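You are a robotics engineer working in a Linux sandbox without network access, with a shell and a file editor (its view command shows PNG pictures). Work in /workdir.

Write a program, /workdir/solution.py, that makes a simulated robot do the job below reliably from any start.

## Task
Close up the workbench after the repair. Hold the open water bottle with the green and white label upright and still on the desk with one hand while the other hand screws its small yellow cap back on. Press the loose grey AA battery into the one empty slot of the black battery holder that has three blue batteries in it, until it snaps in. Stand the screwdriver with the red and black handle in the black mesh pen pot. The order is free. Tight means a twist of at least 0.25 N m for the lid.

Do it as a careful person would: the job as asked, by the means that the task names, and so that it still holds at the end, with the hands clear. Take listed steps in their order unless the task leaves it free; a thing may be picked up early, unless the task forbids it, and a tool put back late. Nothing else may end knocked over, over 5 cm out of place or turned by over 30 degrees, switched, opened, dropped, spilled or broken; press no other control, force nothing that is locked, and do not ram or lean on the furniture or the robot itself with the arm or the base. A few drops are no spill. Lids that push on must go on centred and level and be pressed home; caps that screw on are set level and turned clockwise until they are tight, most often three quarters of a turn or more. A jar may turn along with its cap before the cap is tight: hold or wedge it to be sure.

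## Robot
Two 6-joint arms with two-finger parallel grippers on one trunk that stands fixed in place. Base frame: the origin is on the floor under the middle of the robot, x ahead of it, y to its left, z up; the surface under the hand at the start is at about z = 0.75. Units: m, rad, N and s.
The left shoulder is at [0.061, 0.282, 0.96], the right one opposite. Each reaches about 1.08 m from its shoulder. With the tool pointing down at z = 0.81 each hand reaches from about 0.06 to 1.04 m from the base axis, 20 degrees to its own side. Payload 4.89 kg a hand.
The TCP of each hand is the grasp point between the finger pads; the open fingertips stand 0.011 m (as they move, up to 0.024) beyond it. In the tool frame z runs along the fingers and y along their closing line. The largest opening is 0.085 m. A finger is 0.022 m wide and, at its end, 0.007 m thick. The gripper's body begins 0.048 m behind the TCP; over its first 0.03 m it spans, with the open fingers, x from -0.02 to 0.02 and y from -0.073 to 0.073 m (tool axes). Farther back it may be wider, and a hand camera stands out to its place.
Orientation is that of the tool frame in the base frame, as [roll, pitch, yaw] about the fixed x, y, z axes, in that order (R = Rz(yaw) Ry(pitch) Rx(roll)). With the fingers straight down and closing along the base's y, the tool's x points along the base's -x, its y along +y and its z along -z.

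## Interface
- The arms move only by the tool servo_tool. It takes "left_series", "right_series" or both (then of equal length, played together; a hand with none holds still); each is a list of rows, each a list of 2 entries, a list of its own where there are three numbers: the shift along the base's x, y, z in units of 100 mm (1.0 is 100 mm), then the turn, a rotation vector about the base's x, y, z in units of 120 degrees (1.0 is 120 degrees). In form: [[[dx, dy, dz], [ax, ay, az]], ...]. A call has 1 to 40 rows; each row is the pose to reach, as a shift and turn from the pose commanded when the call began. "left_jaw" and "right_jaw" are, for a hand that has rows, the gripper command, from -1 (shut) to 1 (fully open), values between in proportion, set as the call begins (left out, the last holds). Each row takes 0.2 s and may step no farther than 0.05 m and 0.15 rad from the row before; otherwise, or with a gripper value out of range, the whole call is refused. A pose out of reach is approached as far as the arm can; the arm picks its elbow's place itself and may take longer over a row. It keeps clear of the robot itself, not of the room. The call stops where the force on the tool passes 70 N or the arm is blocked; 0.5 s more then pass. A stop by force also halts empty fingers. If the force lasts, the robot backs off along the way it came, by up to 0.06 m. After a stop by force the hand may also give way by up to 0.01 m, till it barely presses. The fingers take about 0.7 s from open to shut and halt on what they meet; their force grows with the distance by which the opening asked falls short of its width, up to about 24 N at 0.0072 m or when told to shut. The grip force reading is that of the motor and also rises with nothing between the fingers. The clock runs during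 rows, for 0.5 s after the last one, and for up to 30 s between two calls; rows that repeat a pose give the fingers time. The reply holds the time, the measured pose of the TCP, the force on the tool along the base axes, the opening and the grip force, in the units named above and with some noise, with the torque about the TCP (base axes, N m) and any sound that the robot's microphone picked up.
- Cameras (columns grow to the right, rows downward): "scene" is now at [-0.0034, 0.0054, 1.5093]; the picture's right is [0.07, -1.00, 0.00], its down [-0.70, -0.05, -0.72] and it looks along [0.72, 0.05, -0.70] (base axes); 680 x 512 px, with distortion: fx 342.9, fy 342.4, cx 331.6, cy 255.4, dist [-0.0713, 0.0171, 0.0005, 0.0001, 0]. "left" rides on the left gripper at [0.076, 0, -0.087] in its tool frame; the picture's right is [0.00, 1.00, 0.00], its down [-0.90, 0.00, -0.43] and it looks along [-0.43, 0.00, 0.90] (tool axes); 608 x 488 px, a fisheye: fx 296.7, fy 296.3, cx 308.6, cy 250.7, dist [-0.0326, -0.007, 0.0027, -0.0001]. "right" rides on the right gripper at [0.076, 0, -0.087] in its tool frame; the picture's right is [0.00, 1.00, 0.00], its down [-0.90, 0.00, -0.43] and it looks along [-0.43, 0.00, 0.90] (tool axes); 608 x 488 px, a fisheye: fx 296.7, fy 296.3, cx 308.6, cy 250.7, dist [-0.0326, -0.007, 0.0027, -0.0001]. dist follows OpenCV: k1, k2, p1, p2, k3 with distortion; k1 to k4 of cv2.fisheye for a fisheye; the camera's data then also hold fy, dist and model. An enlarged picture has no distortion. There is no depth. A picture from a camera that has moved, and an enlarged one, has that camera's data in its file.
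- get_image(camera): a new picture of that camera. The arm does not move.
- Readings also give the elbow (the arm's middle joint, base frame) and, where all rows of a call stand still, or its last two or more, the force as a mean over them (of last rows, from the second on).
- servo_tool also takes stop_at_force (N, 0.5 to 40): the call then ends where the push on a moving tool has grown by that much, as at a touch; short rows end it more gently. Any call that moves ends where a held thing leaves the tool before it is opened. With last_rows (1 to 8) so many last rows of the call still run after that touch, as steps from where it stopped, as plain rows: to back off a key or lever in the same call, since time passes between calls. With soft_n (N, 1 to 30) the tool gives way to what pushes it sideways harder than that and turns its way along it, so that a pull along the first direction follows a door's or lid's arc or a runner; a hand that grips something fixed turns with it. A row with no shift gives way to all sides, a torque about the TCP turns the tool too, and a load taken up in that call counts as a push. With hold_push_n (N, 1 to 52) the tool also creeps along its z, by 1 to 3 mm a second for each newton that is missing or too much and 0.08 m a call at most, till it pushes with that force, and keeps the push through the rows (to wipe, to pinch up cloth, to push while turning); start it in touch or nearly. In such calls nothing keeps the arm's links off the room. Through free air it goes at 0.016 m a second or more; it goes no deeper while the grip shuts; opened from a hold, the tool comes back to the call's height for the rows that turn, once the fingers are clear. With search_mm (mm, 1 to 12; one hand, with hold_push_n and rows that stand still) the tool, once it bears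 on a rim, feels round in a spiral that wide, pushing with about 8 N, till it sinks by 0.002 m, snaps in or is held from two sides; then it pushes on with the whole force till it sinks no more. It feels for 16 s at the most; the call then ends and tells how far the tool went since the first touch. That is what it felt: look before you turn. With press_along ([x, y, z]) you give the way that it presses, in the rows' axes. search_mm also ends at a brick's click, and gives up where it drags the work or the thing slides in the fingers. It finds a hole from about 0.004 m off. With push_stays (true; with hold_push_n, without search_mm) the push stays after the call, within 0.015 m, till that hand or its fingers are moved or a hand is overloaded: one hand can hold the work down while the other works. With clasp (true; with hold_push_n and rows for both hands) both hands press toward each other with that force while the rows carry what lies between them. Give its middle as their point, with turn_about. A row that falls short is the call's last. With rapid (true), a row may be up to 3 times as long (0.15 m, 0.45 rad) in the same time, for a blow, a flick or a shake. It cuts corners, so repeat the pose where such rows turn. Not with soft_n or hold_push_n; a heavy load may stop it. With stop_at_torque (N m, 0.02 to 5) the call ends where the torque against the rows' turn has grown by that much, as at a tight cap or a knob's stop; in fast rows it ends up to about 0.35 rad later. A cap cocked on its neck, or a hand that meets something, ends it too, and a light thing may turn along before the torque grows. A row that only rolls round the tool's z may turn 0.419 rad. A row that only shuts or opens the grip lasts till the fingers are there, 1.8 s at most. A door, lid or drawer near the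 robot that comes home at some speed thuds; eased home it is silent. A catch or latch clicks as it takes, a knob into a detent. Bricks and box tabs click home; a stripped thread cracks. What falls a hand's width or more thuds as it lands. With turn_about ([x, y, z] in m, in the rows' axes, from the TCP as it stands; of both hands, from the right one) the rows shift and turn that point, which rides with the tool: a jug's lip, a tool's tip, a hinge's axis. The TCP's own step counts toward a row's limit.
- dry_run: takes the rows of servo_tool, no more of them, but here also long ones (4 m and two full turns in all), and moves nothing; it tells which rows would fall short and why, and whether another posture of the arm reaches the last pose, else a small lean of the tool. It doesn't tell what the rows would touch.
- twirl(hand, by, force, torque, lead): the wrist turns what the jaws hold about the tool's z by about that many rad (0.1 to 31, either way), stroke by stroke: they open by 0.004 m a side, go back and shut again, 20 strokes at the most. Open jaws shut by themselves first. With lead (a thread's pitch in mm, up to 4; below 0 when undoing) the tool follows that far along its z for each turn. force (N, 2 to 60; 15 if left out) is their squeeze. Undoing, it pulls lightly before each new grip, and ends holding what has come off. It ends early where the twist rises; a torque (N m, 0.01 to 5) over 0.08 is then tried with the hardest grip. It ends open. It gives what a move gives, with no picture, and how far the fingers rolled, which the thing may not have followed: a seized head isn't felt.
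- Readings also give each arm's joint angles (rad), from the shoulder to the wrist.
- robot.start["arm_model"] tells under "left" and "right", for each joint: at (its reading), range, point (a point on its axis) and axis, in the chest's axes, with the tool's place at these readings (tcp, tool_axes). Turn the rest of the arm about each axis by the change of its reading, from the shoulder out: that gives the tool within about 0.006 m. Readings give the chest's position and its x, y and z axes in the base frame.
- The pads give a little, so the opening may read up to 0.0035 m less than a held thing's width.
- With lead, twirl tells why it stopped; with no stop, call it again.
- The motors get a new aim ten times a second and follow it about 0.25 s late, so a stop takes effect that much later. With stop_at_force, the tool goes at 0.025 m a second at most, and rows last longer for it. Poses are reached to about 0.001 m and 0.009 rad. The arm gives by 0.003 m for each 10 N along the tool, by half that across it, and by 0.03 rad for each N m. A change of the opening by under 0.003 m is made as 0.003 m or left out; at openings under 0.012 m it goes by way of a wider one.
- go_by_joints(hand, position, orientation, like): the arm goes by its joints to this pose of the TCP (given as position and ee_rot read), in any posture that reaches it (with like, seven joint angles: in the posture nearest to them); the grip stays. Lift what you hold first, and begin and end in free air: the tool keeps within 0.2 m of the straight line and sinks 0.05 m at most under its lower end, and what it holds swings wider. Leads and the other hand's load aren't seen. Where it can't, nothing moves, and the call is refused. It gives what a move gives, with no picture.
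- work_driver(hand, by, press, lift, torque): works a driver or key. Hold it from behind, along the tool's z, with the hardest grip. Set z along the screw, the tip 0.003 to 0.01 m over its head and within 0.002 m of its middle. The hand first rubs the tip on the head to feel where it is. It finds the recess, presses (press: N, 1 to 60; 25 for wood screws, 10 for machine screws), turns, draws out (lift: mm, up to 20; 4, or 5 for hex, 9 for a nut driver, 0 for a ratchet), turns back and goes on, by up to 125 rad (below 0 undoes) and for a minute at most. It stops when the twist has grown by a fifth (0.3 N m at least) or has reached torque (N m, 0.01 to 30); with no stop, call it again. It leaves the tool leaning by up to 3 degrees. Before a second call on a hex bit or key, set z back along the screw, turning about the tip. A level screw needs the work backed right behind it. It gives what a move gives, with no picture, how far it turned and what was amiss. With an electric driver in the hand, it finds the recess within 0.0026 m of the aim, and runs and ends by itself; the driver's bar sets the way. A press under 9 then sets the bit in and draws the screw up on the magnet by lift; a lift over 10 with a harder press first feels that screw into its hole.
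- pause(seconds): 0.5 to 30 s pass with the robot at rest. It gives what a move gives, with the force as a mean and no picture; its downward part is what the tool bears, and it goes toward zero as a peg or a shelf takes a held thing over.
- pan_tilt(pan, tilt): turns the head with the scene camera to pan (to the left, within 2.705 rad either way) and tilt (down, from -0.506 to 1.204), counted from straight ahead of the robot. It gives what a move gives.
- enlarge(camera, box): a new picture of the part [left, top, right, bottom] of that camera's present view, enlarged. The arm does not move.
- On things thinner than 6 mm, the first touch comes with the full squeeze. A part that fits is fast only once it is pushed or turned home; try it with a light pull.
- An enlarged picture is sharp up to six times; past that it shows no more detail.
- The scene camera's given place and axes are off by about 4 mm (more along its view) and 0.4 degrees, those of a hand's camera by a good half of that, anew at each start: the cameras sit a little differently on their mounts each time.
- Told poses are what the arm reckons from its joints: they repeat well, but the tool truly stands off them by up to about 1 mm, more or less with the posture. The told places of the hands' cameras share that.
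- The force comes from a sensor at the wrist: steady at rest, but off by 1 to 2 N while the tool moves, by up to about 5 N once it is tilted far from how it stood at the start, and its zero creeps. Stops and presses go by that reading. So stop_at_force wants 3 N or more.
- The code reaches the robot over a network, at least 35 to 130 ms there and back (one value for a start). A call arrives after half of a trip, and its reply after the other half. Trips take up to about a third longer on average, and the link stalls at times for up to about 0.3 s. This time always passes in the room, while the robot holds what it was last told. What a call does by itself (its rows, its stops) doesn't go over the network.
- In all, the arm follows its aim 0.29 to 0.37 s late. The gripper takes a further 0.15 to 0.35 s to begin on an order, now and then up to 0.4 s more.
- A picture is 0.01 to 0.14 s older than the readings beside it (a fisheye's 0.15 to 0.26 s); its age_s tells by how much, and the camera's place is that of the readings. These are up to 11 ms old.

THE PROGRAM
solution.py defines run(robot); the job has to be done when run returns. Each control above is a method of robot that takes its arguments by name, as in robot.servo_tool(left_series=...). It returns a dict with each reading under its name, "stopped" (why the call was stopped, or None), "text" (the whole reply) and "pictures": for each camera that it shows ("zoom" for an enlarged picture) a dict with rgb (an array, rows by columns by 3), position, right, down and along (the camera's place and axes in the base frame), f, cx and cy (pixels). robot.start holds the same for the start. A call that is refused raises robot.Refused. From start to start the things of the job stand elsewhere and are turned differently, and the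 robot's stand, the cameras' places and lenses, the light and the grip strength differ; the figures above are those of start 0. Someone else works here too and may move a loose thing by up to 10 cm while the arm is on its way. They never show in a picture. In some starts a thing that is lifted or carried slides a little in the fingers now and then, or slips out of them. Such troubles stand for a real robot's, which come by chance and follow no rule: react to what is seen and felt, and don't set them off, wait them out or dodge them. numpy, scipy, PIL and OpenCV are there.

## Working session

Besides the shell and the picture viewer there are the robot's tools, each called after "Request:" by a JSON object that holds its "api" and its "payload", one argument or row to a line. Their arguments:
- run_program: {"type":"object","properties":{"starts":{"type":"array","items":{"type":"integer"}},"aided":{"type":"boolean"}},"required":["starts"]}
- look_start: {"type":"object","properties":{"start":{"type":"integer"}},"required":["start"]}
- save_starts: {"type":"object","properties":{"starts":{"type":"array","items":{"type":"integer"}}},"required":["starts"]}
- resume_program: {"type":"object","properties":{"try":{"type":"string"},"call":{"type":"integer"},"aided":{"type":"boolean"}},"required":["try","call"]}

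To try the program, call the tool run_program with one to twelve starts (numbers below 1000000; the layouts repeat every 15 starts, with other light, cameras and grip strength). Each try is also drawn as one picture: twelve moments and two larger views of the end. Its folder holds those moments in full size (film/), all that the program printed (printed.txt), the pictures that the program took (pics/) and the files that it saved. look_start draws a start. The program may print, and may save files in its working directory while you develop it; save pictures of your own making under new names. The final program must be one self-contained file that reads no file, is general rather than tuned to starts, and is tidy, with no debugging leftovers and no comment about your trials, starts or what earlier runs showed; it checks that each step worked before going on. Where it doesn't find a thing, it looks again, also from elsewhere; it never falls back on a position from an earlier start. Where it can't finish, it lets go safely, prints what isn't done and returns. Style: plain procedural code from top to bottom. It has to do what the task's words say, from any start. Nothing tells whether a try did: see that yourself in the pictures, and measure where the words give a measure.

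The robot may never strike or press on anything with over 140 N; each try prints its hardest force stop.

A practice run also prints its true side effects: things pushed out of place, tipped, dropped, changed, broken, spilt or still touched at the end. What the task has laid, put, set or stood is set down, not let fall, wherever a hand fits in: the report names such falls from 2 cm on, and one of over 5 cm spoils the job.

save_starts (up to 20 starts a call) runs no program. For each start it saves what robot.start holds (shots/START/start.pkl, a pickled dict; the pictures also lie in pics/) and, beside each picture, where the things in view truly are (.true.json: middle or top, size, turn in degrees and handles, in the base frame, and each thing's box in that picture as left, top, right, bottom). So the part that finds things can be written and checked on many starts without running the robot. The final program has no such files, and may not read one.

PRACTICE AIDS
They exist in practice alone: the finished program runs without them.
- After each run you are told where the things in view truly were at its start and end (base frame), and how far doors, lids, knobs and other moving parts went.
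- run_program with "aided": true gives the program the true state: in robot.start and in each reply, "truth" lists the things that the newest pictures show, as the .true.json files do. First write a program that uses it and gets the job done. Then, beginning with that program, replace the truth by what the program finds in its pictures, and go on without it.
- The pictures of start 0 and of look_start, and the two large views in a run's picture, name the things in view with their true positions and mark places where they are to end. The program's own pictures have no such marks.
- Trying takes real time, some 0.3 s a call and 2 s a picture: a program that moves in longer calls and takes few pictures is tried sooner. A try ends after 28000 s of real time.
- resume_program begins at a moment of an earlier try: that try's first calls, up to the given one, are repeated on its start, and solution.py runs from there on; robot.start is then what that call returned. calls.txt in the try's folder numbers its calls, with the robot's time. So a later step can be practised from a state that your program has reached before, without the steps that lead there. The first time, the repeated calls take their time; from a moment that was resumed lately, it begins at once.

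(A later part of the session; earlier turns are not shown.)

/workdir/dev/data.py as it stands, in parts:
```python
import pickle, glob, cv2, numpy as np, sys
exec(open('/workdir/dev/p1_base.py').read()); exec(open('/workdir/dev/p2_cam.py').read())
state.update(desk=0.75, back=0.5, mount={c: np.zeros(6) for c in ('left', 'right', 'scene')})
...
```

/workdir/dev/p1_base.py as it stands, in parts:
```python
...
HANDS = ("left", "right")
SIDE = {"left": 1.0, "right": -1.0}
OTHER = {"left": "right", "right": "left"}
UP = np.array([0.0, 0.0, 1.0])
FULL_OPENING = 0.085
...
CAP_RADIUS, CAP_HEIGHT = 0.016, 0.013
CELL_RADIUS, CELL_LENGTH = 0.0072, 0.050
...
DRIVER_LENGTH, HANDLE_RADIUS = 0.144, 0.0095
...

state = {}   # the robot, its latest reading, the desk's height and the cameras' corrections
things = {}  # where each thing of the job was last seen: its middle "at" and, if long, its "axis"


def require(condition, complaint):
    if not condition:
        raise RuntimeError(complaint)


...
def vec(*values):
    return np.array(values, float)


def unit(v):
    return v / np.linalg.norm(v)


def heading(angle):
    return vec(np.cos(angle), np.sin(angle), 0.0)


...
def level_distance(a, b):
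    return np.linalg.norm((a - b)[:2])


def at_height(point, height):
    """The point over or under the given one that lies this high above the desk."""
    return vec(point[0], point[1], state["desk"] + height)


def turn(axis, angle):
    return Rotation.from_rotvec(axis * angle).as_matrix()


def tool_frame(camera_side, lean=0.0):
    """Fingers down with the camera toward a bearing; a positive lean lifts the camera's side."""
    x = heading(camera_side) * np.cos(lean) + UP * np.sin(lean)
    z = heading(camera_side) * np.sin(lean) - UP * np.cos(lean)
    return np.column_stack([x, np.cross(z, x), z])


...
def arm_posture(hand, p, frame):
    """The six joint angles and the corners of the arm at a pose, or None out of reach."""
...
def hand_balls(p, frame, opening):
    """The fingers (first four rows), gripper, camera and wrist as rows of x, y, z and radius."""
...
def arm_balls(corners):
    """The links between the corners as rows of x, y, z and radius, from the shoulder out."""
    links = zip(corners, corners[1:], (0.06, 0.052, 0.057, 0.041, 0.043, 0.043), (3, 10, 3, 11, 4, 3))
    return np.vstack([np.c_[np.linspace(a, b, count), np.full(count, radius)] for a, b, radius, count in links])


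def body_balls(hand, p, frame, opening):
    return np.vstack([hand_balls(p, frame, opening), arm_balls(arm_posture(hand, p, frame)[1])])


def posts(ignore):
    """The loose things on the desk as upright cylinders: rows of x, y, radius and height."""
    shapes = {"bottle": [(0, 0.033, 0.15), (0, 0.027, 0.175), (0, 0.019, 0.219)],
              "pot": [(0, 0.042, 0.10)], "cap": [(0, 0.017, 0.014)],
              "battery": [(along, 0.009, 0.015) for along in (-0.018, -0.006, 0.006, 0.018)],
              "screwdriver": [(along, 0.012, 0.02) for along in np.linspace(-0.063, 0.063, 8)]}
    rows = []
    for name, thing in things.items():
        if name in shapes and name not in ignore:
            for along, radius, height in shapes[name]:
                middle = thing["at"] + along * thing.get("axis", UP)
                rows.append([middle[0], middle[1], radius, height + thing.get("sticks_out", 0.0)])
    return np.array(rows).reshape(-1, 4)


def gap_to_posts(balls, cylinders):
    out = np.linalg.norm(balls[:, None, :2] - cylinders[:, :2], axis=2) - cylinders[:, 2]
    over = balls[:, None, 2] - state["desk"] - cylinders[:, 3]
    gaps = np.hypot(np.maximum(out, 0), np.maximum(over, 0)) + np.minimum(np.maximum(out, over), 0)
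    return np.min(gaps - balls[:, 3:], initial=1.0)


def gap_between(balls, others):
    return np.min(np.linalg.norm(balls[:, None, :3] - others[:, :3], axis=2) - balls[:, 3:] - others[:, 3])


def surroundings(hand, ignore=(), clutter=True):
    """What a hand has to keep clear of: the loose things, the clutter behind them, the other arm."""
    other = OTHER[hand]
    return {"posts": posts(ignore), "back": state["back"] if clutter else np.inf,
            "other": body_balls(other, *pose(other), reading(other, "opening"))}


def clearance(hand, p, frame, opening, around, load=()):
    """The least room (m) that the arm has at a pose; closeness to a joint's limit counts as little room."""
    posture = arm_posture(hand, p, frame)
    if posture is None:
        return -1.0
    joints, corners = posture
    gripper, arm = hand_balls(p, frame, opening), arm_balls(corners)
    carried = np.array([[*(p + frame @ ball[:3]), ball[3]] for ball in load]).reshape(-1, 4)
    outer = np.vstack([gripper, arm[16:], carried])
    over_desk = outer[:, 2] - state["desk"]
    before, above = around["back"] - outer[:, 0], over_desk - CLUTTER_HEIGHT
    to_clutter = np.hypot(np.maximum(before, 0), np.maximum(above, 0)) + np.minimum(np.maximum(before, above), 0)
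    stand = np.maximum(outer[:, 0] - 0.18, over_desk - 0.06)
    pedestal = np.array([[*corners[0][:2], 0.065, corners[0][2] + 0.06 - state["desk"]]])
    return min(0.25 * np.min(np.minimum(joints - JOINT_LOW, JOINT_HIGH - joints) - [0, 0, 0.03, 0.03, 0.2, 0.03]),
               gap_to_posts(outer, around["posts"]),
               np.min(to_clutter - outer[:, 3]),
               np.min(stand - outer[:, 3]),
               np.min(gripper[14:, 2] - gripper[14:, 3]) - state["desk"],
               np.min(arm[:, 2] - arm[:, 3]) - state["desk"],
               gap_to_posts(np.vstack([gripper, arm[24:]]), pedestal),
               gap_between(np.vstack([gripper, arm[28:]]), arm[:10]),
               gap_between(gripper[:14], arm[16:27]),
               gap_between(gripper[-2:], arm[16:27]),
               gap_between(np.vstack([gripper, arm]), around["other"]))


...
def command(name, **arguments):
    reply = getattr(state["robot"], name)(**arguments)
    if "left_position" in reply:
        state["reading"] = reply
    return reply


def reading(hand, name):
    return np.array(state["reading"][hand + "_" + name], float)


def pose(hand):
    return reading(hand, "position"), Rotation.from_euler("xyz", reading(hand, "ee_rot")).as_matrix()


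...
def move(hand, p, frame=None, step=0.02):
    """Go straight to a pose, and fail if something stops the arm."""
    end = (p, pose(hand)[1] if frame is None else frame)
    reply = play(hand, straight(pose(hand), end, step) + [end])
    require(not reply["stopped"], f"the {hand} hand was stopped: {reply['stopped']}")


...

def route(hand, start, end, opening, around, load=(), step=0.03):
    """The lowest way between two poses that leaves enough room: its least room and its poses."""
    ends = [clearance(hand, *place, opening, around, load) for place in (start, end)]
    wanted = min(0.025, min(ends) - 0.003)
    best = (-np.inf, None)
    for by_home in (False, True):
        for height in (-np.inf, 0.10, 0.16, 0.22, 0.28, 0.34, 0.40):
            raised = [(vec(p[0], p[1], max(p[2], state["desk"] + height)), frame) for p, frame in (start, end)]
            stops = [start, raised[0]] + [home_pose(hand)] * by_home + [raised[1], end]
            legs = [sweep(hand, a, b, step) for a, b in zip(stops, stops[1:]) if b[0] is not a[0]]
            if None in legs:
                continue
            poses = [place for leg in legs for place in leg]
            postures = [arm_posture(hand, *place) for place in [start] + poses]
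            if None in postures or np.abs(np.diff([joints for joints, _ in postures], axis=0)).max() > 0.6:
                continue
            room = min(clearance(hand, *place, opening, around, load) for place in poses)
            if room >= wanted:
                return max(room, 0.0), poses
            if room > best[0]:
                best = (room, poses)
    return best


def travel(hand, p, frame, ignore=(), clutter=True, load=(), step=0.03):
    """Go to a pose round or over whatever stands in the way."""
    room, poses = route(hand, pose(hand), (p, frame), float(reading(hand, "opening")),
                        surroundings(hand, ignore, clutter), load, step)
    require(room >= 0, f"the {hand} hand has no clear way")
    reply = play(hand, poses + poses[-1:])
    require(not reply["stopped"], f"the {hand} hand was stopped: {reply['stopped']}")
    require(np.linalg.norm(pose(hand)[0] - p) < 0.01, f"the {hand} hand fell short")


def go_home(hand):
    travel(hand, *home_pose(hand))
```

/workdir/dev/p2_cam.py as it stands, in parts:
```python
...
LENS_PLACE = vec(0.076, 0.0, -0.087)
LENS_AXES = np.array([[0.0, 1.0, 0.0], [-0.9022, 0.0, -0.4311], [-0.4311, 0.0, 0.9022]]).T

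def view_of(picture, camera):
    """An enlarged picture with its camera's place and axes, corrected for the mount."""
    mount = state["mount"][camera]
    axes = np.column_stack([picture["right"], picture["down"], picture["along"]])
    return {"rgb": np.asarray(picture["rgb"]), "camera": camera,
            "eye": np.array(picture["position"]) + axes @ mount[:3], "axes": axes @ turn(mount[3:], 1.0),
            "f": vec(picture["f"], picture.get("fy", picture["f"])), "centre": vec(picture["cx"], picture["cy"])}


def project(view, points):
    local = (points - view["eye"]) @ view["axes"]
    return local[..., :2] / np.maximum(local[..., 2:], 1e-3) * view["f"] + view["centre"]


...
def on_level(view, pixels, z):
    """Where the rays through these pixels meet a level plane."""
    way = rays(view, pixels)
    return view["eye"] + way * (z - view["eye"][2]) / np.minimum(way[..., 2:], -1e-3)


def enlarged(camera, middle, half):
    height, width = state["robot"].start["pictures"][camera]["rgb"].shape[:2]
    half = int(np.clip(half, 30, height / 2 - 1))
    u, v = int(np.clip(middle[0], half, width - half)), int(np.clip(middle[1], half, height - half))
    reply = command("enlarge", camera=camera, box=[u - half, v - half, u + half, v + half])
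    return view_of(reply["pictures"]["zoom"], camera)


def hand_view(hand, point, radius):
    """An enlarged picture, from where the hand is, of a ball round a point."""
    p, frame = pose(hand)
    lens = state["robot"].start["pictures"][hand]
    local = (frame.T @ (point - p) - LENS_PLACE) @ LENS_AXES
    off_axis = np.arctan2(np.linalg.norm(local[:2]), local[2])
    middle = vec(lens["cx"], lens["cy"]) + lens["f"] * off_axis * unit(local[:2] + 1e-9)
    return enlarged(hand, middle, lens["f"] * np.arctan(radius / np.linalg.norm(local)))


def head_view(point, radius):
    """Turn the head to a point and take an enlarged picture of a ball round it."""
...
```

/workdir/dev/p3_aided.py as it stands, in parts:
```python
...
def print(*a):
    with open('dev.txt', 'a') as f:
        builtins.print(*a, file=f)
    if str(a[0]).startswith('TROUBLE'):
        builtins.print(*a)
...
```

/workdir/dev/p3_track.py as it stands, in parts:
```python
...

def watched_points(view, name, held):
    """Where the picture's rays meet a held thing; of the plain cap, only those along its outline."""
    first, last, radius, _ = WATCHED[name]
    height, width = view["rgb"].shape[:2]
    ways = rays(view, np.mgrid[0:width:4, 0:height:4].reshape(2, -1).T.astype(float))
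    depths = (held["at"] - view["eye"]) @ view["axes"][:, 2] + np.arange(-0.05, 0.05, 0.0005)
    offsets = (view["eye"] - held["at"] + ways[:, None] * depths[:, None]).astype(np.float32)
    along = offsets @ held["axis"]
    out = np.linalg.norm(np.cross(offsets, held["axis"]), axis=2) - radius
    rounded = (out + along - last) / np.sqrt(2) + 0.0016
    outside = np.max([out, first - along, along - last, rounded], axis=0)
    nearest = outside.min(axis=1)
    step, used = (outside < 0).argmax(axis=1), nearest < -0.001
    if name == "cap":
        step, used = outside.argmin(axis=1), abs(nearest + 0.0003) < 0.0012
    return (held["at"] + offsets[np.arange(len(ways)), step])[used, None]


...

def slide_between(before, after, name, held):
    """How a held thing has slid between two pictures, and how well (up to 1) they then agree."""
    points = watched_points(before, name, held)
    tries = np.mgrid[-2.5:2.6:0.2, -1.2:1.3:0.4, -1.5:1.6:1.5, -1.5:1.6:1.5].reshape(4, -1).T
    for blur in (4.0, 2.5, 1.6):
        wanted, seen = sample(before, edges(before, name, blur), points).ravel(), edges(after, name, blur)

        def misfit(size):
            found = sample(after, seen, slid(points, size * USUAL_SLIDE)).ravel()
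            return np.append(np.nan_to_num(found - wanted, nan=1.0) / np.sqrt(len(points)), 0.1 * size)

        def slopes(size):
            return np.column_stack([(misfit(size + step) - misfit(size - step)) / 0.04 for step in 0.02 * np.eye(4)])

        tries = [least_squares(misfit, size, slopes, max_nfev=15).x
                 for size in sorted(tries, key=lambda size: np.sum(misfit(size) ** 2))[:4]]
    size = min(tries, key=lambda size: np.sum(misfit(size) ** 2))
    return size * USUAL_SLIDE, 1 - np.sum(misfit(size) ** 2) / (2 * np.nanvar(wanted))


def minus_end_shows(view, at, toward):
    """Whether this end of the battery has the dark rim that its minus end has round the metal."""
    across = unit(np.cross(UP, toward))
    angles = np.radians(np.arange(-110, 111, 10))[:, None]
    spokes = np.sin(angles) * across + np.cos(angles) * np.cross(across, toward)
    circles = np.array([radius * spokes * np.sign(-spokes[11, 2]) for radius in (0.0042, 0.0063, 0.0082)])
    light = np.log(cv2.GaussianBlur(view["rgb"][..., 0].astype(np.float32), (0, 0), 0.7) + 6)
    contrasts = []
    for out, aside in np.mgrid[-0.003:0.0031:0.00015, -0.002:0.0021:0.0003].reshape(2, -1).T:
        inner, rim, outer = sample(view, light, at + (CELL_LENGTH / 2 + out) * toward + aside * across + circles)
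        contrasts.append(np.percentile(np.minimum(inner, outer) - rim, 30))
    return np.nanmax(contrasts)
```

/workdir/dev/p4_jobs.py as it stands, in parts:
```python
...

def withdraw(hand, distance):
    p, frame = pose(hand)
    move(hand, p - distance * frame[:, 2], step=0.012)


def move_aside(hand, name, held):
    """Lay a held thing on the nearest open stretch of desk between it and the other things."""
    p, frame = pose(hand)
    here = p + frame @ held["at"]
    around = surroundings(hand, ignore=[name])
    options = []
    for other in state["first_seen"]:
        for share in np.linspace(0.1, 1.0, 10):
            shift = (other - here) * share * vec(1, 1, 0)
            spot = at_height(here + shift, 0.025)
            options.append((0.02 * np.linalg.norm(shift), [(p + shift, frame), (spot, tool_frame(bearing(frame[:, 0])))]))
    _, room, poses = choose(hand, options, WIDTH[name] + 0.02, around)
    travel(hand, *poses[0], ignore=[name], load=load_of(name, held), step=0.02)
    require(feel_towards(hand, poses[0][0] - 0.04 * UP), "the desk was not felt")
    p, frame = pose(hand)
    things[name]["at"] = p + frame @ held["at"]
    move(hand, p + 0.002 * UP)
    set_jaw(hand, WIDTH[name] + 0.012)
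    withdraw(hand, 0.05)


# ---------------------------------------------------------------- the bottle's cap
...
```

```bash
cd /workdir && cp -r dev dev_old1 && python - <<'E'
s=open('dev/p1_base.py').read()
s=s.replace('''state = {}   # the robot, its latest reading, the desk's height and the cameras' corrections
things = {}  # where each thing of the job was last seen: its middle "at" and, if long, its "axis"
''','''state = {}   # the robot, its latest reading, what is known of the desk and the cameras' corrections
things = {}  # where each thing of the job was last seen: its middle "at" and its "axis"
held = {}    # what each hand carries: its "name", and its "at" and "axis" in the tool's frame
''')
s=s.replace('''middle = thing["at"] + along * thing.get("axis", UP)
                rows.append([middle[0], middle[1], radius, height + thing.get("sticks_out", 0.0)])''','''middle = thing["at"] + along * thing["axis"]
                rows.append([middle[0], middle[1], radius, height])''')
s=s.replace('''              "pot": [(0, 0.042, 0.10)], "cap": [(0, 0.017, 0.014)],''','''              "pot": [(0, 0.042, 0.10)] + [(0, 0.06, 0.14)] * state["potted"], "cap": [(0, 0.017, 0.014)],''')
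s=s.replace('''def body_balls(hand, p, frame, opening):
    return np.vstack([hand_balls(p, frame, opening), arm_balls(arm_posture(hand, p, frame)[1])])
''','''def load_balls(hand, p, frame):
    """What a hand carries as rows of x, y, z and radius."""
    if hand not in held:
        return np.zeros((0, 4))
    half, radius = {"cap": (0.0, 0.018), "battery": (0.018, 0.009), "screwdriver": (0.063, 0.011)}[held[hand]["name"]]
    middles = held[hand]["at"] + np.linspace(-half, half, 7)[:, None] * held[hand]["axis"]
    return np.c_[p + middles @ frame.T, np.full(7, radius)]


def body_balls(hand, p, frame, opening):
    posture = arm_posture(hand, p, frame)
    links = [arm_balls(posture[1])] if posture else []
    return np.vstack([hand_balls(p, frame, opening), *links, load_balls(hand, p, frame)])
''')
s=s.replace('def clearance(hand, p, frame, opening, around, load=()):','def clearance(hand, p, frame, opening, around):')
s=s.replace('''    carried = np.array([[*(p + frame @ ball[:3]), ball[3]] for ball in load]).reshape(-1, 4)
    outer = np.vstack([gripper, arm[16:], carried])''','''    carried = load_balls(hand, p, frame)
    outer = np.vstack([gripper, arm[16:], carried])''')
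s=s.replace('gap_between(np.vstack([gripper, arm]), around["other"]))','gap_between(np.vstack([gripper, arm, carried]), around["other"]))')
s=s.replace('def route(hand, start, end, opening, around, load=(), step=0.03):','def route(hand, start, end, opening, around, step):')
s=s.replace('opening, around, load)','opening, around)')
s=s.replace('''def travel(hand, p, frame, ignore=(), clutter=True, load=(), step=0.03):''','''def travel(hand, p, frame, ignore=()):''')
s=s.replace('''                        surroundings(hand, ignore, clutter), load, step)''','''                        surroundings(hand, ignore), 0.02 if hand in held else 0.03)''')
s=s.replace('''def surroundings(hand, ignore=(), clutter=True):''','''def surroundings(hand, ignore=()):''')
s=s.replace('''"back": state["back"] if clutter else np.inf,''','''"back": state["back"],''')
s+='''

def withdraw(hand, distance):
    p, frame = pose(hand)
    move(hand, p - distance * frame[:, 2], step=0.012)


def choose(hand, options, opening, around):
    """Of options (cost, poses), the one that best trades room against cost: its worth, room and poses."""
    best = (-np.inf, -1.0, None)
    for cost, poses in sorted(options, key=lambda option: option[0]):
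        room = 0.03
        for place in poses:
            if room - cost <= best[0]:
                break
            room = min(room, clearance(hand, *place, opening, around))
        if room - cost > best[0]:
            best = (room - cost, room, poses)
    return best


def wrist_cost(hand, p, frame):
    """A slight liking for postures with the wrist near the middle of its range."""
    posture = arm_posture(hand, p, frame)
    return 1.0 if posture is None else 0.0005 * abs(posture[0][5]) + 0.002 * abs(np.cos(posture[0][4]))
'''
open('dev/p1_base.py','w').write(s)

s=open('dev/p2_cam.py').read()
a=s.index('def view_of'); b=s.index('def project')
s=s[:a]+'''def mounted(view, mount):
    """A view with its camera shifted and turned a little, in the camera's own axes."""
    return dict(view, eye=view["eye"] + view["axes"] @ mount[:3], axes=view["axes"] @ turn(mount[3:], 1.0))


'''+s[b:]
s=s.replace('''    reply = command("enlarge", camera=camera, box=[u - half, v - half, u + half, v + half])
    return view_of(reply["pictures"]["zoom"], camera)
''','''    picture = command("enlarge", camera=camera, box=[u - half, v - half, u + half, v + half])["pictures"]["zoom"]
    return {"rgb": np.asarray(picture["rgb"]), "camera": camera, "eye": np.array(picture["position"]),
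            "axes": np.column_stack([picture["right"], picture["down"], picture["along"]]),
            "f": picture["f"], "centre": vec(picture["cx"], picture["cy"])}
''')
s=s.replace('''    return enlarged(hand, middle, lens["f"] * np.arctan(radius / np.linalg.norm(local)))
''','''    view = enlarged(hand, middle, lens["f"] * np.arctan(radius / np.linalg.norm(local)))
    return mounted(dict(view, eye=p + frame @ LENS_PLACE, axes=frame @ LENS_AXES), state["mount"][hand])
''')
s+='''

def sample(view, image, points):
    """An image's values where these points show; NaN outside the picture."""
    pixels = project(view, points).astype(np.float32).reshape(len(points), -1, 2)
    return cv2.remap(image, pixels, None, cv2.INTER_LINEAR, borderValue=np.nan).reshape(points.shape[:-1])


def level_grid(middle, count, pitch, height):
    """Points on a level plane, count of them to each side of the middle: rows along y, columns along x."""
    xs, ys = np.meshgrid(*[np.arange(-count, count + 1) * pitch] * 2)
    return at_height(middle, height) + np.dstack([xs, ys, 0 * xs])


def level_map(view, image, middle, count, pitch, height):
    """An image laid flat on such a plane."""
    blur = 0.35 * pitch * view["f"] / np.linalg.norm(at_height(middle, height) - view["eye"])
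    return sample(view, cv2.GaussianBlur(image, (0, 0), blur), level_grid(middle, count, pitch, height))


def grain_matches(views, middle):
    """Where patches of the desk's grain show in pairs of views: rows of the two views and the two pixels."""
    grid, flats, found = level_grid(middle, 480, 0.0007, 0.0), [], []
    for view in views:
        flat = sample(view, np.log(view["rgb"].astype(np.float32).sum(axis=2) + 20), grid)
        flats.append(cv2.GaussianBlur(flat, (0, 0), 1.0) - cv2.GaussianBlur(flat, (0, 0), 4.0))
    for first, second in zip(*np.triu_indices(len(views), 1)):
        for row, column in np.mgrid[48:913:32, 48:913:32].reshape(2, -1).T:
            patch = flats[first][row - 22:row + 23, column - 22:column + 23]
            window = flats[second][row - 46:row + 47, column - 46:column + 47]
            if grid[row, column, 0] > state["back"] - 0.015 or np.isnan(patch.sum() + window.sum()):
                continue
            fits = cv2.matchTemplate(window, patch, cv2.TM_CCOEFF_NORMED)
            _, best, _, (u, v) = cv2.minMaxLoc(fits)
            if best > 0.6 and 0 < min(u, v) and max(u, v) < 48:
                before, after = vec(fits[v, u - 1], fits[v - 1, u]), vec(fits[v, u + 1], fits[v + 1, u])
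                shift = vec(u, v) - 24 + (before - after) / (2 * (before + after - 2 * best) - 1e-9)
                found.append([first, second, *project(views[first], grid[row, column]),
                              *project(views[second], grid[row, column] + 0.0007 * vec(*shift, 0))])
    return np.array(found).reshape(-1, 6)


def fit_mount(views, middle):
    """How a hand's camera sits off its nominal place, from views of the desk that have to agree."""
    pairs = grain_matches(views, middle)
    usual = np.repeat([0.003, 0.005], 3)

    def misfit(size):
        gaps = np.zeros((len(pairs), 3))
        for index, view in enumerate(views):
            for side, sign in ((0, 1), (1, -1)):
                rows = pairs[:, side] == index
                pixels = pairs[rows, 2 + 2 * side:4 + 2 * side]
                gaps[rows] += sign * on_level(mounted(view, size * usual), pixels, state["desk"])
        return np.append(gaps[:, :2] / 0.0005, 0.1 * np.sqrt(len(pairs) + 100) * size)

    rough = least_squares(misfit, np.zeros(6), loss="soft_l1").x
    return least_squares(misfit, rough, loss="cauchy").x * usual
'''
open('dev/p2_cam.py','w').write(s)
E
cat > dev/p3_see.py <<'E'


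# ---------------------------------------------------------------- finding things in a picture

WOOD = vec(0.27, -0.10)  # the desk's red and blue against its green, as logarithms


def ramp(values, zero, one):
    return np.clip((values - zero) / (one - zero), 0, 1)


def light_and_hue(view, blur):
    """The logarithms of a picture's green, and of its red and blue against that, less the camera's cast."""
    logs = np.log(cv2.GaussianBlur(view["rgb"].astype(np.float32), (0, 0), blur) + 6)
    return logs[..., 1], logs[..., ::2] - logs[..., 1:2] - np.float32(state["cast"][view["camera"]])


def balance(views):
    """Take a camera's colour cast from the bare wood in its pictures."""
    hues, wood = np.vstack([light_and_hue(view, 3)[1][::8, ::8].reshape(-1, 2) for view in views]), WOOD
    for radius in (0.14, 0.10, 0.08, 0.06, 0.06):
        wood = np.median(np.vstack([wood, hues[np.linalg.norm(hues - wood, axis=1) < radius]]), axis=0)
    state["cast"][views[0]["camera"]] += wood - WOOD


def colours(view):
    """Maps of how much each pixel has of the colours that tell the things apart."""
    if "colours" not in view:
        light, hue = light_and_hue(view, 0.8)
        a, b = hue[..., 0], hue[..., 1]
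        green = ramp(-(a + b) / 2, -0.05, 0.08) * ramp(a, 0.28, 0.16)
        plain = ramp(a, 0.5, 0.4) * ramp(b, -0.36, -0.26) * ramp(b, 0.2, 0.12)
        view["colours"] = {
            "yellow": ramp(b, -0.3, -0.65) * ramp(a, 0.65, 0.5) * ramp(a, -0.2, -0.05),
            "red": ramp(a, 0.5, 0.8) * ramp(b, -0.45, -0.25),
            "blue": ramp(b, -0.1, 0.4) * ramp(a, 0.9, 0.7),
            "green": green, "plain": plain,
            "pale": np.maximum(plain * ramp(a - b, 0.4, 0.25), green),
            "grey": np.maximum(ramp(a - b, 0.6, 0.0), 0.8 * green),
            "dark": ramp(light, 5.5, 1.8)}
    return view["colours"]


def ring(inner, outer):
    return lambda u, v: np.minimum(np.hypot(u, v) - inner, outer - np.hypot(u, v))


def boxes(*limits):
    return lambda u, v: np.max([np.min([u - u0, u1 - u, v - v0, v1 - v], axis=0) for u0, u1, v0, v1 in limits], axis=0)


def stripes(half_length, half_width, *middles):
    return [(-half_length, half_length, v - half_width, v + half_width) for v in middles]


# What each thing looks like, in mm along its axis (u) and to the left of it (v). Each mark is
# a colour, a height over the desk, where it is, where it is not, and the least contrast that counts.
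# The holder's middle is its empty slot, and its axis points to that slot's plus end.
BLUE_CELLS = (14.9, -14.9, -29.8)
END_WALLS = [(25.5, 28, -36, 21), (-28, -25.5, -36, 21)]
MARKS = {
    "cap": [("yellow", 7, ring(-9, 17.5), ring(19, 28), 0.3), ("plain", 3, ring(23, 34), ring(-9, 14), 0.3)],
    "bottle": [("yellow", 200, ring(13.3, 16), ring(17.5, 24), 0.15),
               ("yellow", 200, ring(13.3, 16), ring(-9, 8), 0.15), ("pale", 90, ring(-9, 30), None, 0.2)],
    "capped": [("yellow", 210, ring(-9, 17), ring(19, 26), 0.3), ("pale", 90, ring(24, 30), None, 0.2)],
    "pot": [("grey", 4, ring(-9, 38), ring(42, 48), 0.1), ("dark", 96, ring(38.3, 40.5), ring(42, 45), 0.025),
            ("pale", 4, ring(-9, 36), None, 0.2)],
    "screwdriver": [("red", 15, boxes((-55, -18, -7, 7)), boxes((-85, -60, -9, 9), (-2, 20, -9, 9)), 0.1),
                    ("dark", 10, boxes((-70, -15, -9.5, 9.5), (-15, 4, -7, 7)),
                     boxes((-70, 4, 12, 17), (-70, 4, -17, -12), (-83, -73, -9, 9), (6, 16, -9, 9)), 0.05),
                    ("grey", 9, boxes((8, 70, -1.5, 1.5)), boxes((8, 70, 3, 6), (8, 70, -6, -3)), 0.06)],
    "battery": [("green", 11, boxes(*stripes(24, 7, 0)), boxes(*stripes(34, 3, 12, -12)), 0.05),
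                ("grey", 7, boxes(*stripes(24, 7.2, 0)), boxes(*stripes(24, 2.7, 10.3, -10.3)), 0.08),
                ("grey", 13, boxes((14, 24.5, -4, 4), (-24.5, -14, -4, 4)),
                 boxes((24.5, 32, -4, 4), (-32, -24.5, -4, 4)), 0.08),
                ("plain", 0, ring(30, 40), None, 0.2)],
    "holder": [("dark", 16, boxes(*stripes(23, 7, 0)), boxes(*stripes(24, 4.5, *BLUE_CELLS)), 0.04),
               ("dark", 14, boxes(*stripes(24, 1.2, 22.4, 7.4, -7.4, -22.4, -37.2)),
                boxes(*stripes(24, 4.5, *BLUE_CELLS)), 0.04),
               ("dark", 17, boxes(*END_WALLS), boxes(*stripes(24, 4.5, *BLUE_CELLS)), 0.04),
               ("blue", 16, boxes(*stripes(24.5, 6.5, *BLUE_CELLS)), boxes(*stripes(23, 6, 0), *END_WALLS), 0.08)]}
SPAN = {"cap": 0.035, "bottle": 0.031, "capped": 0.031, "pot": 0.049, "screwdriver": 0.087, "battery": 0.041,
        "holder": 0.05}
TURNS = {"screwdriver": 360, "battery": 180, "holder": 360}
LEAST_FIT = {"cap": 0.55, "bottle": 0.15, "pot": 0.22, "screwdriver": 0.25, "battery": 0.25, "holder": 0.19}
MIDDLE_HEIGHT = {"cap": CAP_HEIGHT / 2, "bottle": 0.2, "pot": 0.05, "screwdriver": HANDLE_RADIUS,
                 "battery": CELL_RADIUS, "holder": 0.01}


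def mean_and_spread(flat, area):
    kernel = (area / area.sum()).astype(np.float32)
    mean = cv2.filter2D(flat, -1, kernel)
    return mean, np.maximum(cv2.filter2D(flat ** 2, -1, kernel) - mean ** 2, 0)


def matches(view, look, middle, reach, pitch, angles, count=1):
    """The best fits (0 to 1) of a thing's marks within reach of a point, each with its place and angle."""
    cells, border = int(reach / pitch), int(SPAN[look] / pitch) + 1
    flats = [level_map(view, colours(view)[colour], middle, cells + border, pitch, height / 1000)
             for colour, height, *_ in MARKS[look]]
    allowed = cv2.blur(np.isfinite(flats[0]).astype(np.float32), (border + 1, border + 1)) > 0.99
    if look != "holder":
        allowed &= level_grid(middle, cells + border, pitch, 0.0)[..., 0] < state["back"] + 0.025
    flats = np.nan_to_num(flats)
    xs, ys = np.meshgrid(*[np.arange(-border, border + 1) * pitch * 1000] * 2)
    fits = np.array([allowed] * len(angles), np.float32)
    for fit, angle in zip(fits, angles):
        u, v = xs * np.cos(angle) + ys * np.sin(angle), ys * np.cos(angle) - xs * np.sin(angle)
        for flat, (_, _, inside, outside, least) in zip(flats, MARKS[look]):
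            (high, spread), (low, other) = [mean_and_spread(flat, ramp(shape(u, v), -500 * pitch, 500 * pitch))
                                            if shape else (0, 0) for shape in (inside, outside)]
            fit *= np.maximum(high - low, 0) / np.sqrt((high - low) ** 2 + 2 * (spread + other) + least ** 2)
    fits = fits[:, border:-border, border:-border]
    best, found = fits.max(axis=0), []
    for _ in range(count):
        _, peak, _, (column, row) = cv2.minMaxLoc(best)
        found.append((peak, middle + pitch * vec(column - cells, row - cells, 0), angles[fits[:, row, column].argmax()]))
        cv2.circle(best, (column, row), int(0.02 / pitch), 0, -1)
    return found


def detect(view, name, middle, reach):
    """The best find of a thing within reach of a point: how sure it is (1 is enough), and its place and axis."""
    look, turns = "capped" if name == "bottle" and state["capped"] else name, name in TURNS
    angles = np.radians(np.arange(0, TURNS.get(name, 1), 10))
    found = matches(view, look, middle, reach, 0.0022 if turns else 0.0015, angles, 4)
    for pitch, spread in ((0.001, 2.5), (0.0004, 0.8)):
        swings = np.radians(spread * np.arange(-2 * turns, 2 * turns + 1))
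        found = [max((matches(view, look, at, 4.5 * pitch, pitch, angle + swings)[0]
                      for fit, at, angle in found if fit >= 0.3 * found[0][0]), key=lambda find: find[0])]
    fit, at, angle = found[0]
    axis = heading(angle) if turns else UP
    if name == "battery" and name in things and axis @ things[name]["axis"] < 0:
        axis = -axis
    return fit / LEAST_FIT[name], {"at": at_height(at, MIDDLE_HEIGHT[name]), "axis": axis}
E
python - <<'E'
s=open('/workdir/dev/p3_track.py').read()
s=s.replace("def watched_points(view, name, held):","def watched_points(view, name, thing):").replace("def slide_between(before, after, name, held):","def slide_between(before, after, name, thing):").replace('held["','thing["').replace("name, held)","name, thing)")
a=s.index("def minus_end_shows")
s=s[:a]+'''def rim_darkness(view, end, outward):
    """How plainly an end of the battery has the dark rim that only its minus end has round the metal."""
    across = unit(np.cross(UP, outward))
    angles = np.radians(np.arange(-110, 111, 10))[:, None]
    spokes = np.sin(angles) * across + np.cos(angles) * np.cross(across, outward)
    circles = np.array([radius * spokes for radius in (0.0042, 0.0063, 0.0082)])
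    light = np.log(cv2.GaussianBlur(view["rgb"][..., 0].astype(np.float32), (0, 0), 0.7) + 6)
    contrasts = []
    for out, aside in np.mgrid[-0.003:0.0031:0.00015, -0.002:0.0021:0.0003].reshape(2, -1).T:
        metal, rim, beside = sample(view, light, end + out * outward + aside * across + circles)
        contrasts.append(np.percentile(np.nan_to_num(np.minimum(metal, beside) - rim), 30))
    return max(contrasts)
'''
open('/workdir/dev/p3_track.py','w').write(s)
import numpy as np
o=np.array([1.,0,0]); ac=np.cross([0,0,1],o); print(np.cross(ac,o))
E
cat > dev/p3_look.py <<'E'


# ---------------------------------------------------------------- looking round the desk

LOOSE = ("bottle", "pot", "cap", "battery", "screwdriver")
ANY_SIDE = np.radians(np.arange(0, 360, 20))
LOOK_HEIGHT = 0.36


def look_down(hand, spot, sides=ANY_SIDE):
    """Hold the hand high over a spot, its camera toward one of these bearings, and take a wide picture."""
    p, facing = at_height(spot, LOOK_HEIGHT), pose(hand)[1][:, 0]
    options = [(wrist_cost(hand, p, tool_frame(side)) + 0.002 * (1 - facing @ heading(side)), [(p, tool_frame(side))])
               for side in sides]
    _, room, poses = choose(hand, options, FULL_OPENING, surroundings(hand))
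    require(room > 0, f"the {hand} hand cannot get over the desk there")
    travel(hand, *poses[0])
    return hand_view(hand, at_height(spot, 0.0), 0.27)


def tour(x, ys, swings=(0.0,)):
    """Wide pictures from a row of places, each taken by the hand on that side; yields each with its place."""
    for hand in HANDS:
        mine = [y for y in ys if (y > np.mean(ys)) == (hand == "left")]
        for index, y in enumerate(sorted(mine, key=lambda y: -y * SIDE[hand])):
            swing = swings[index % len(swings)] * SIDE[hand]
            yield look_down(hand, vec(x, y, 0), [np.pi + swing]), vec(x, y, 0)
        go_home(hand)


def map_desk(views):
    """From the bare wood: where the clutter begins, how far the free strip runs and where things can be laid."""
    middle = vec(0.5, 0.0, 0.0)
    grid = level_grid(middle, 140, 0.005, 0.0)
    flats = np.array([level_map(view, np.float32(np.linalg.norm(light_and_hue(view, 3)[1] - WOOD, axis=2) < 0.09),
                                middle, 140, 0.005, 0.0) for view in views])
    seen = np.isfinite(flats).sum(axis=0)
    wood = np.nan_to_num(flats).sum(axis=0) / np.maximum(seen, 1)
    share = wood.sum(axis=0) / np.maximum((seen > 0).sum(axis=0), 100)
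    fullest = np.convolve(share, np.ones(21), "same").argmax()
    require(share[fullest] > 0.3, "the desk was not found")
    end = fullest + np.argmax(share[fullest:] < 0.65 * np.median(share[max(fullest - 10, 0):fullest + 11]))
    wood[:, end:] = 0
    bare = cv2.distanceTransform(np.uint8(wood > 0.4), cv2.DIST_L2, 3) * 0.005 > 0.06
    require(bare.any(), "the desk has no free stretch")
    state.update(back=grid[0, end - 1, 0], bare=grid[::6, ::6][bare[::6, ::6]])
    state["strip"] = grid[bare][:, 1].min() + 0.06, grid[bare][:, 1].max() - 0.04


def best_finds(looks, names, reach=0.27):
    """Note the surest find of each thing in these views; gives the names of those not found."""
    sureness = dict.fromkeys(names, 1.0)
    for view, spot in looks:
        for name in names:
            if sureness[name] < 1.7:
                sure, thing = detect(view, name, spot, reach)
                if sure > sureness[name]:
                    sureness[name], things[name] = sure, thing
    return [name for name in names if sureness[name] == 1.0]


def strip_tour(depth, swings):
    return list(tour(state["back"] - depth, np.linspace(*state["strip"], 6), swings))


def search_further(names):
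    """Look for things that the first tour missed: with the head, then along the strip's front and back."""
    if names:
        spots = [vec(state["back"] - 0.17, y, state["desk"]) for y in np.linspace(*state["strip"], 4)]
        views = [head_view(spot, 0.22) for spot in spots]
        balance(views)
        names = best_finds(zip(views, spots), names)
    for depth, swings in ((0.24, (0.7, -0.7)), (0.04, (-0.7, 0.7))):
        if names:
            names = best_finds(strip_tour(depth, swings), names)
    for name in names:
        print(f"The {name} was not found.")


def still_loose():
    gone = {"cap": state["capped"], "battery": state["fitted"], "screwdriver": state["potted"]}
    return [name for name in LOOSE if not gone.get(name)]


def survey():
    """Learn the cameras' casts and mounts, the desk's free strip and the places of the loose things."""
    first = [view for view, _ in tour(0.44, (0.40, 0.13, -0.13, -0.40))]
    for hand in HANDS:
        balance([view for view in first if view["camera"] == hand])
    map_desk(first)
    looks = strip_tour(0.15, (0.0, 1.2, -1.2))
    for hand in HANDS:
        mine = [(view, spot) for view, spot in looks if view["camera"] == hand]
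        views = [view for view in first if view["camera"] == hand] + [view for view, _ in mine]
        state["mount"][hand] = fit_mount(views, np.mean([spot for _, spot in mine], axis=0))
    looks = [(mounted(view, state["mount"][view["camera"]]), spot) for view, spot in looks]
    search_further(best_finds(looks, still_loose()))


def find_holder():
    """Go over the clutter, row by row, till the holder shows."""
    for depth, swing in ((0.2, 0.0), (0.05, 0.6), (0.22, -0.6)):
        for look in tour(state["back"] + depth, (0.36, 0.12, -0.12, -0.36), (swing,)):
            if not best_finds([look], ["holder"]):
                return go_home(look[0]["camera"])
    require(False, "the battery holder was not found")


def glance(view, name):
    """Bring a thing's place up to date if this wide picture shows it, there or moved; tells if it does."""
    for reach in (0.01, 0.14):
        sure, thing = detect(view, name, things[name]["at"], reach)
        if sure > 1:
            things[name] = thing
            return True
    return False


def sight(hand, name):
    """Place a thing exactly, from where the hand is; tells if it was seen."""
    for wide_first in (False, True):
        if wide_first and not glance(hand_view(hand, things[name]["at"], 0.16), name):
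            return False
        sure, thing = detect(hand_view(hand, things[name]["at"], SPAN[name] + 0.02), name, things[name]["at"], 0.008)
        if sure > 0.7:
            things[name] = thing
            return True
    return False


def has_moved(hand, name):
    """Whether a thing shows somewhere else than where it was last placed."""
    was = things[name]
    if sight(hand, name) and level_distance(was["at"], things[name]["at"]) > 0.008:
        return True
    things[name] = was
    return False


def overlook(hand, name, sides=ANY_SIDE):
    """Go high over a thing, and bring its place and those of its neighbours up to date."""
    require(name in things, f"the {name} was not found")
    for _ in range(3):
        spot = things[name]["at"]
        view = look_down(hand, spot, sides)
        for other in things:
            if other != name and other in LOOSE and level_distance(things[other]["at"], spot) < 0.3:
                glance(view, other)
        require(glance(view, name) or sight(hand, name), f"the {name} is no longer there")
        if level_distance(things[name]["at"], spot) < 0.04:
            break


def watch(hand, name, busy):
    """Bring a hand to where its camera sees a thing past the other arm, in each of that arm's busy poses."""
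    target = things[name]["at"]
    around = surroundings(hand)
    around["other"] = np.vstack([around["other"]] + [body_balls(OTHER[hand], *place, FULL_OPENING) for place in busy])
    options = []
    for side, way, distance in np.mgrid[2.1:4.3:1.05, 0:6.2:np.pi / 6, 0.06:0.31:0.06].reshape(3, -1).T:
        p, frame = at_height(target + distance * heading(way), LOOK_HEIGHT), tool_frame(side)
        eye = p + frame @ LENS_PLACE
        across, down, along = (target - eye) @ frame @ LENS_AXES
        if abs(across) < along and abs(down) < 0.8 * along:
            line = np.c_[np.linspace(eye, target, 20), np.linspace(0, 0.03, 20)][4:-2]
            own = np.vstack([hand_balls(p, frame, reading(hand, "opening")), load_balls(hand, p, frame)])
            hidden = max(-gap_between(line, np.vstack([around["other"], own])), -gap_to_posts(line, posts([name])), 0)
            options.append((wrist_cost(hand, p, frame) + 0.03 * level_distance(eye, target) + 0.4 * hidden, [(p, frame)]))
    _, room, poses = choose(hand, options, FULL_OPENING, around)
    require(room > 0, f"the {hand} hand has no place to watch the {name} from")
    travel(hand, *poses[0])
E
```

```text
[ 0.  0. -1.]
```

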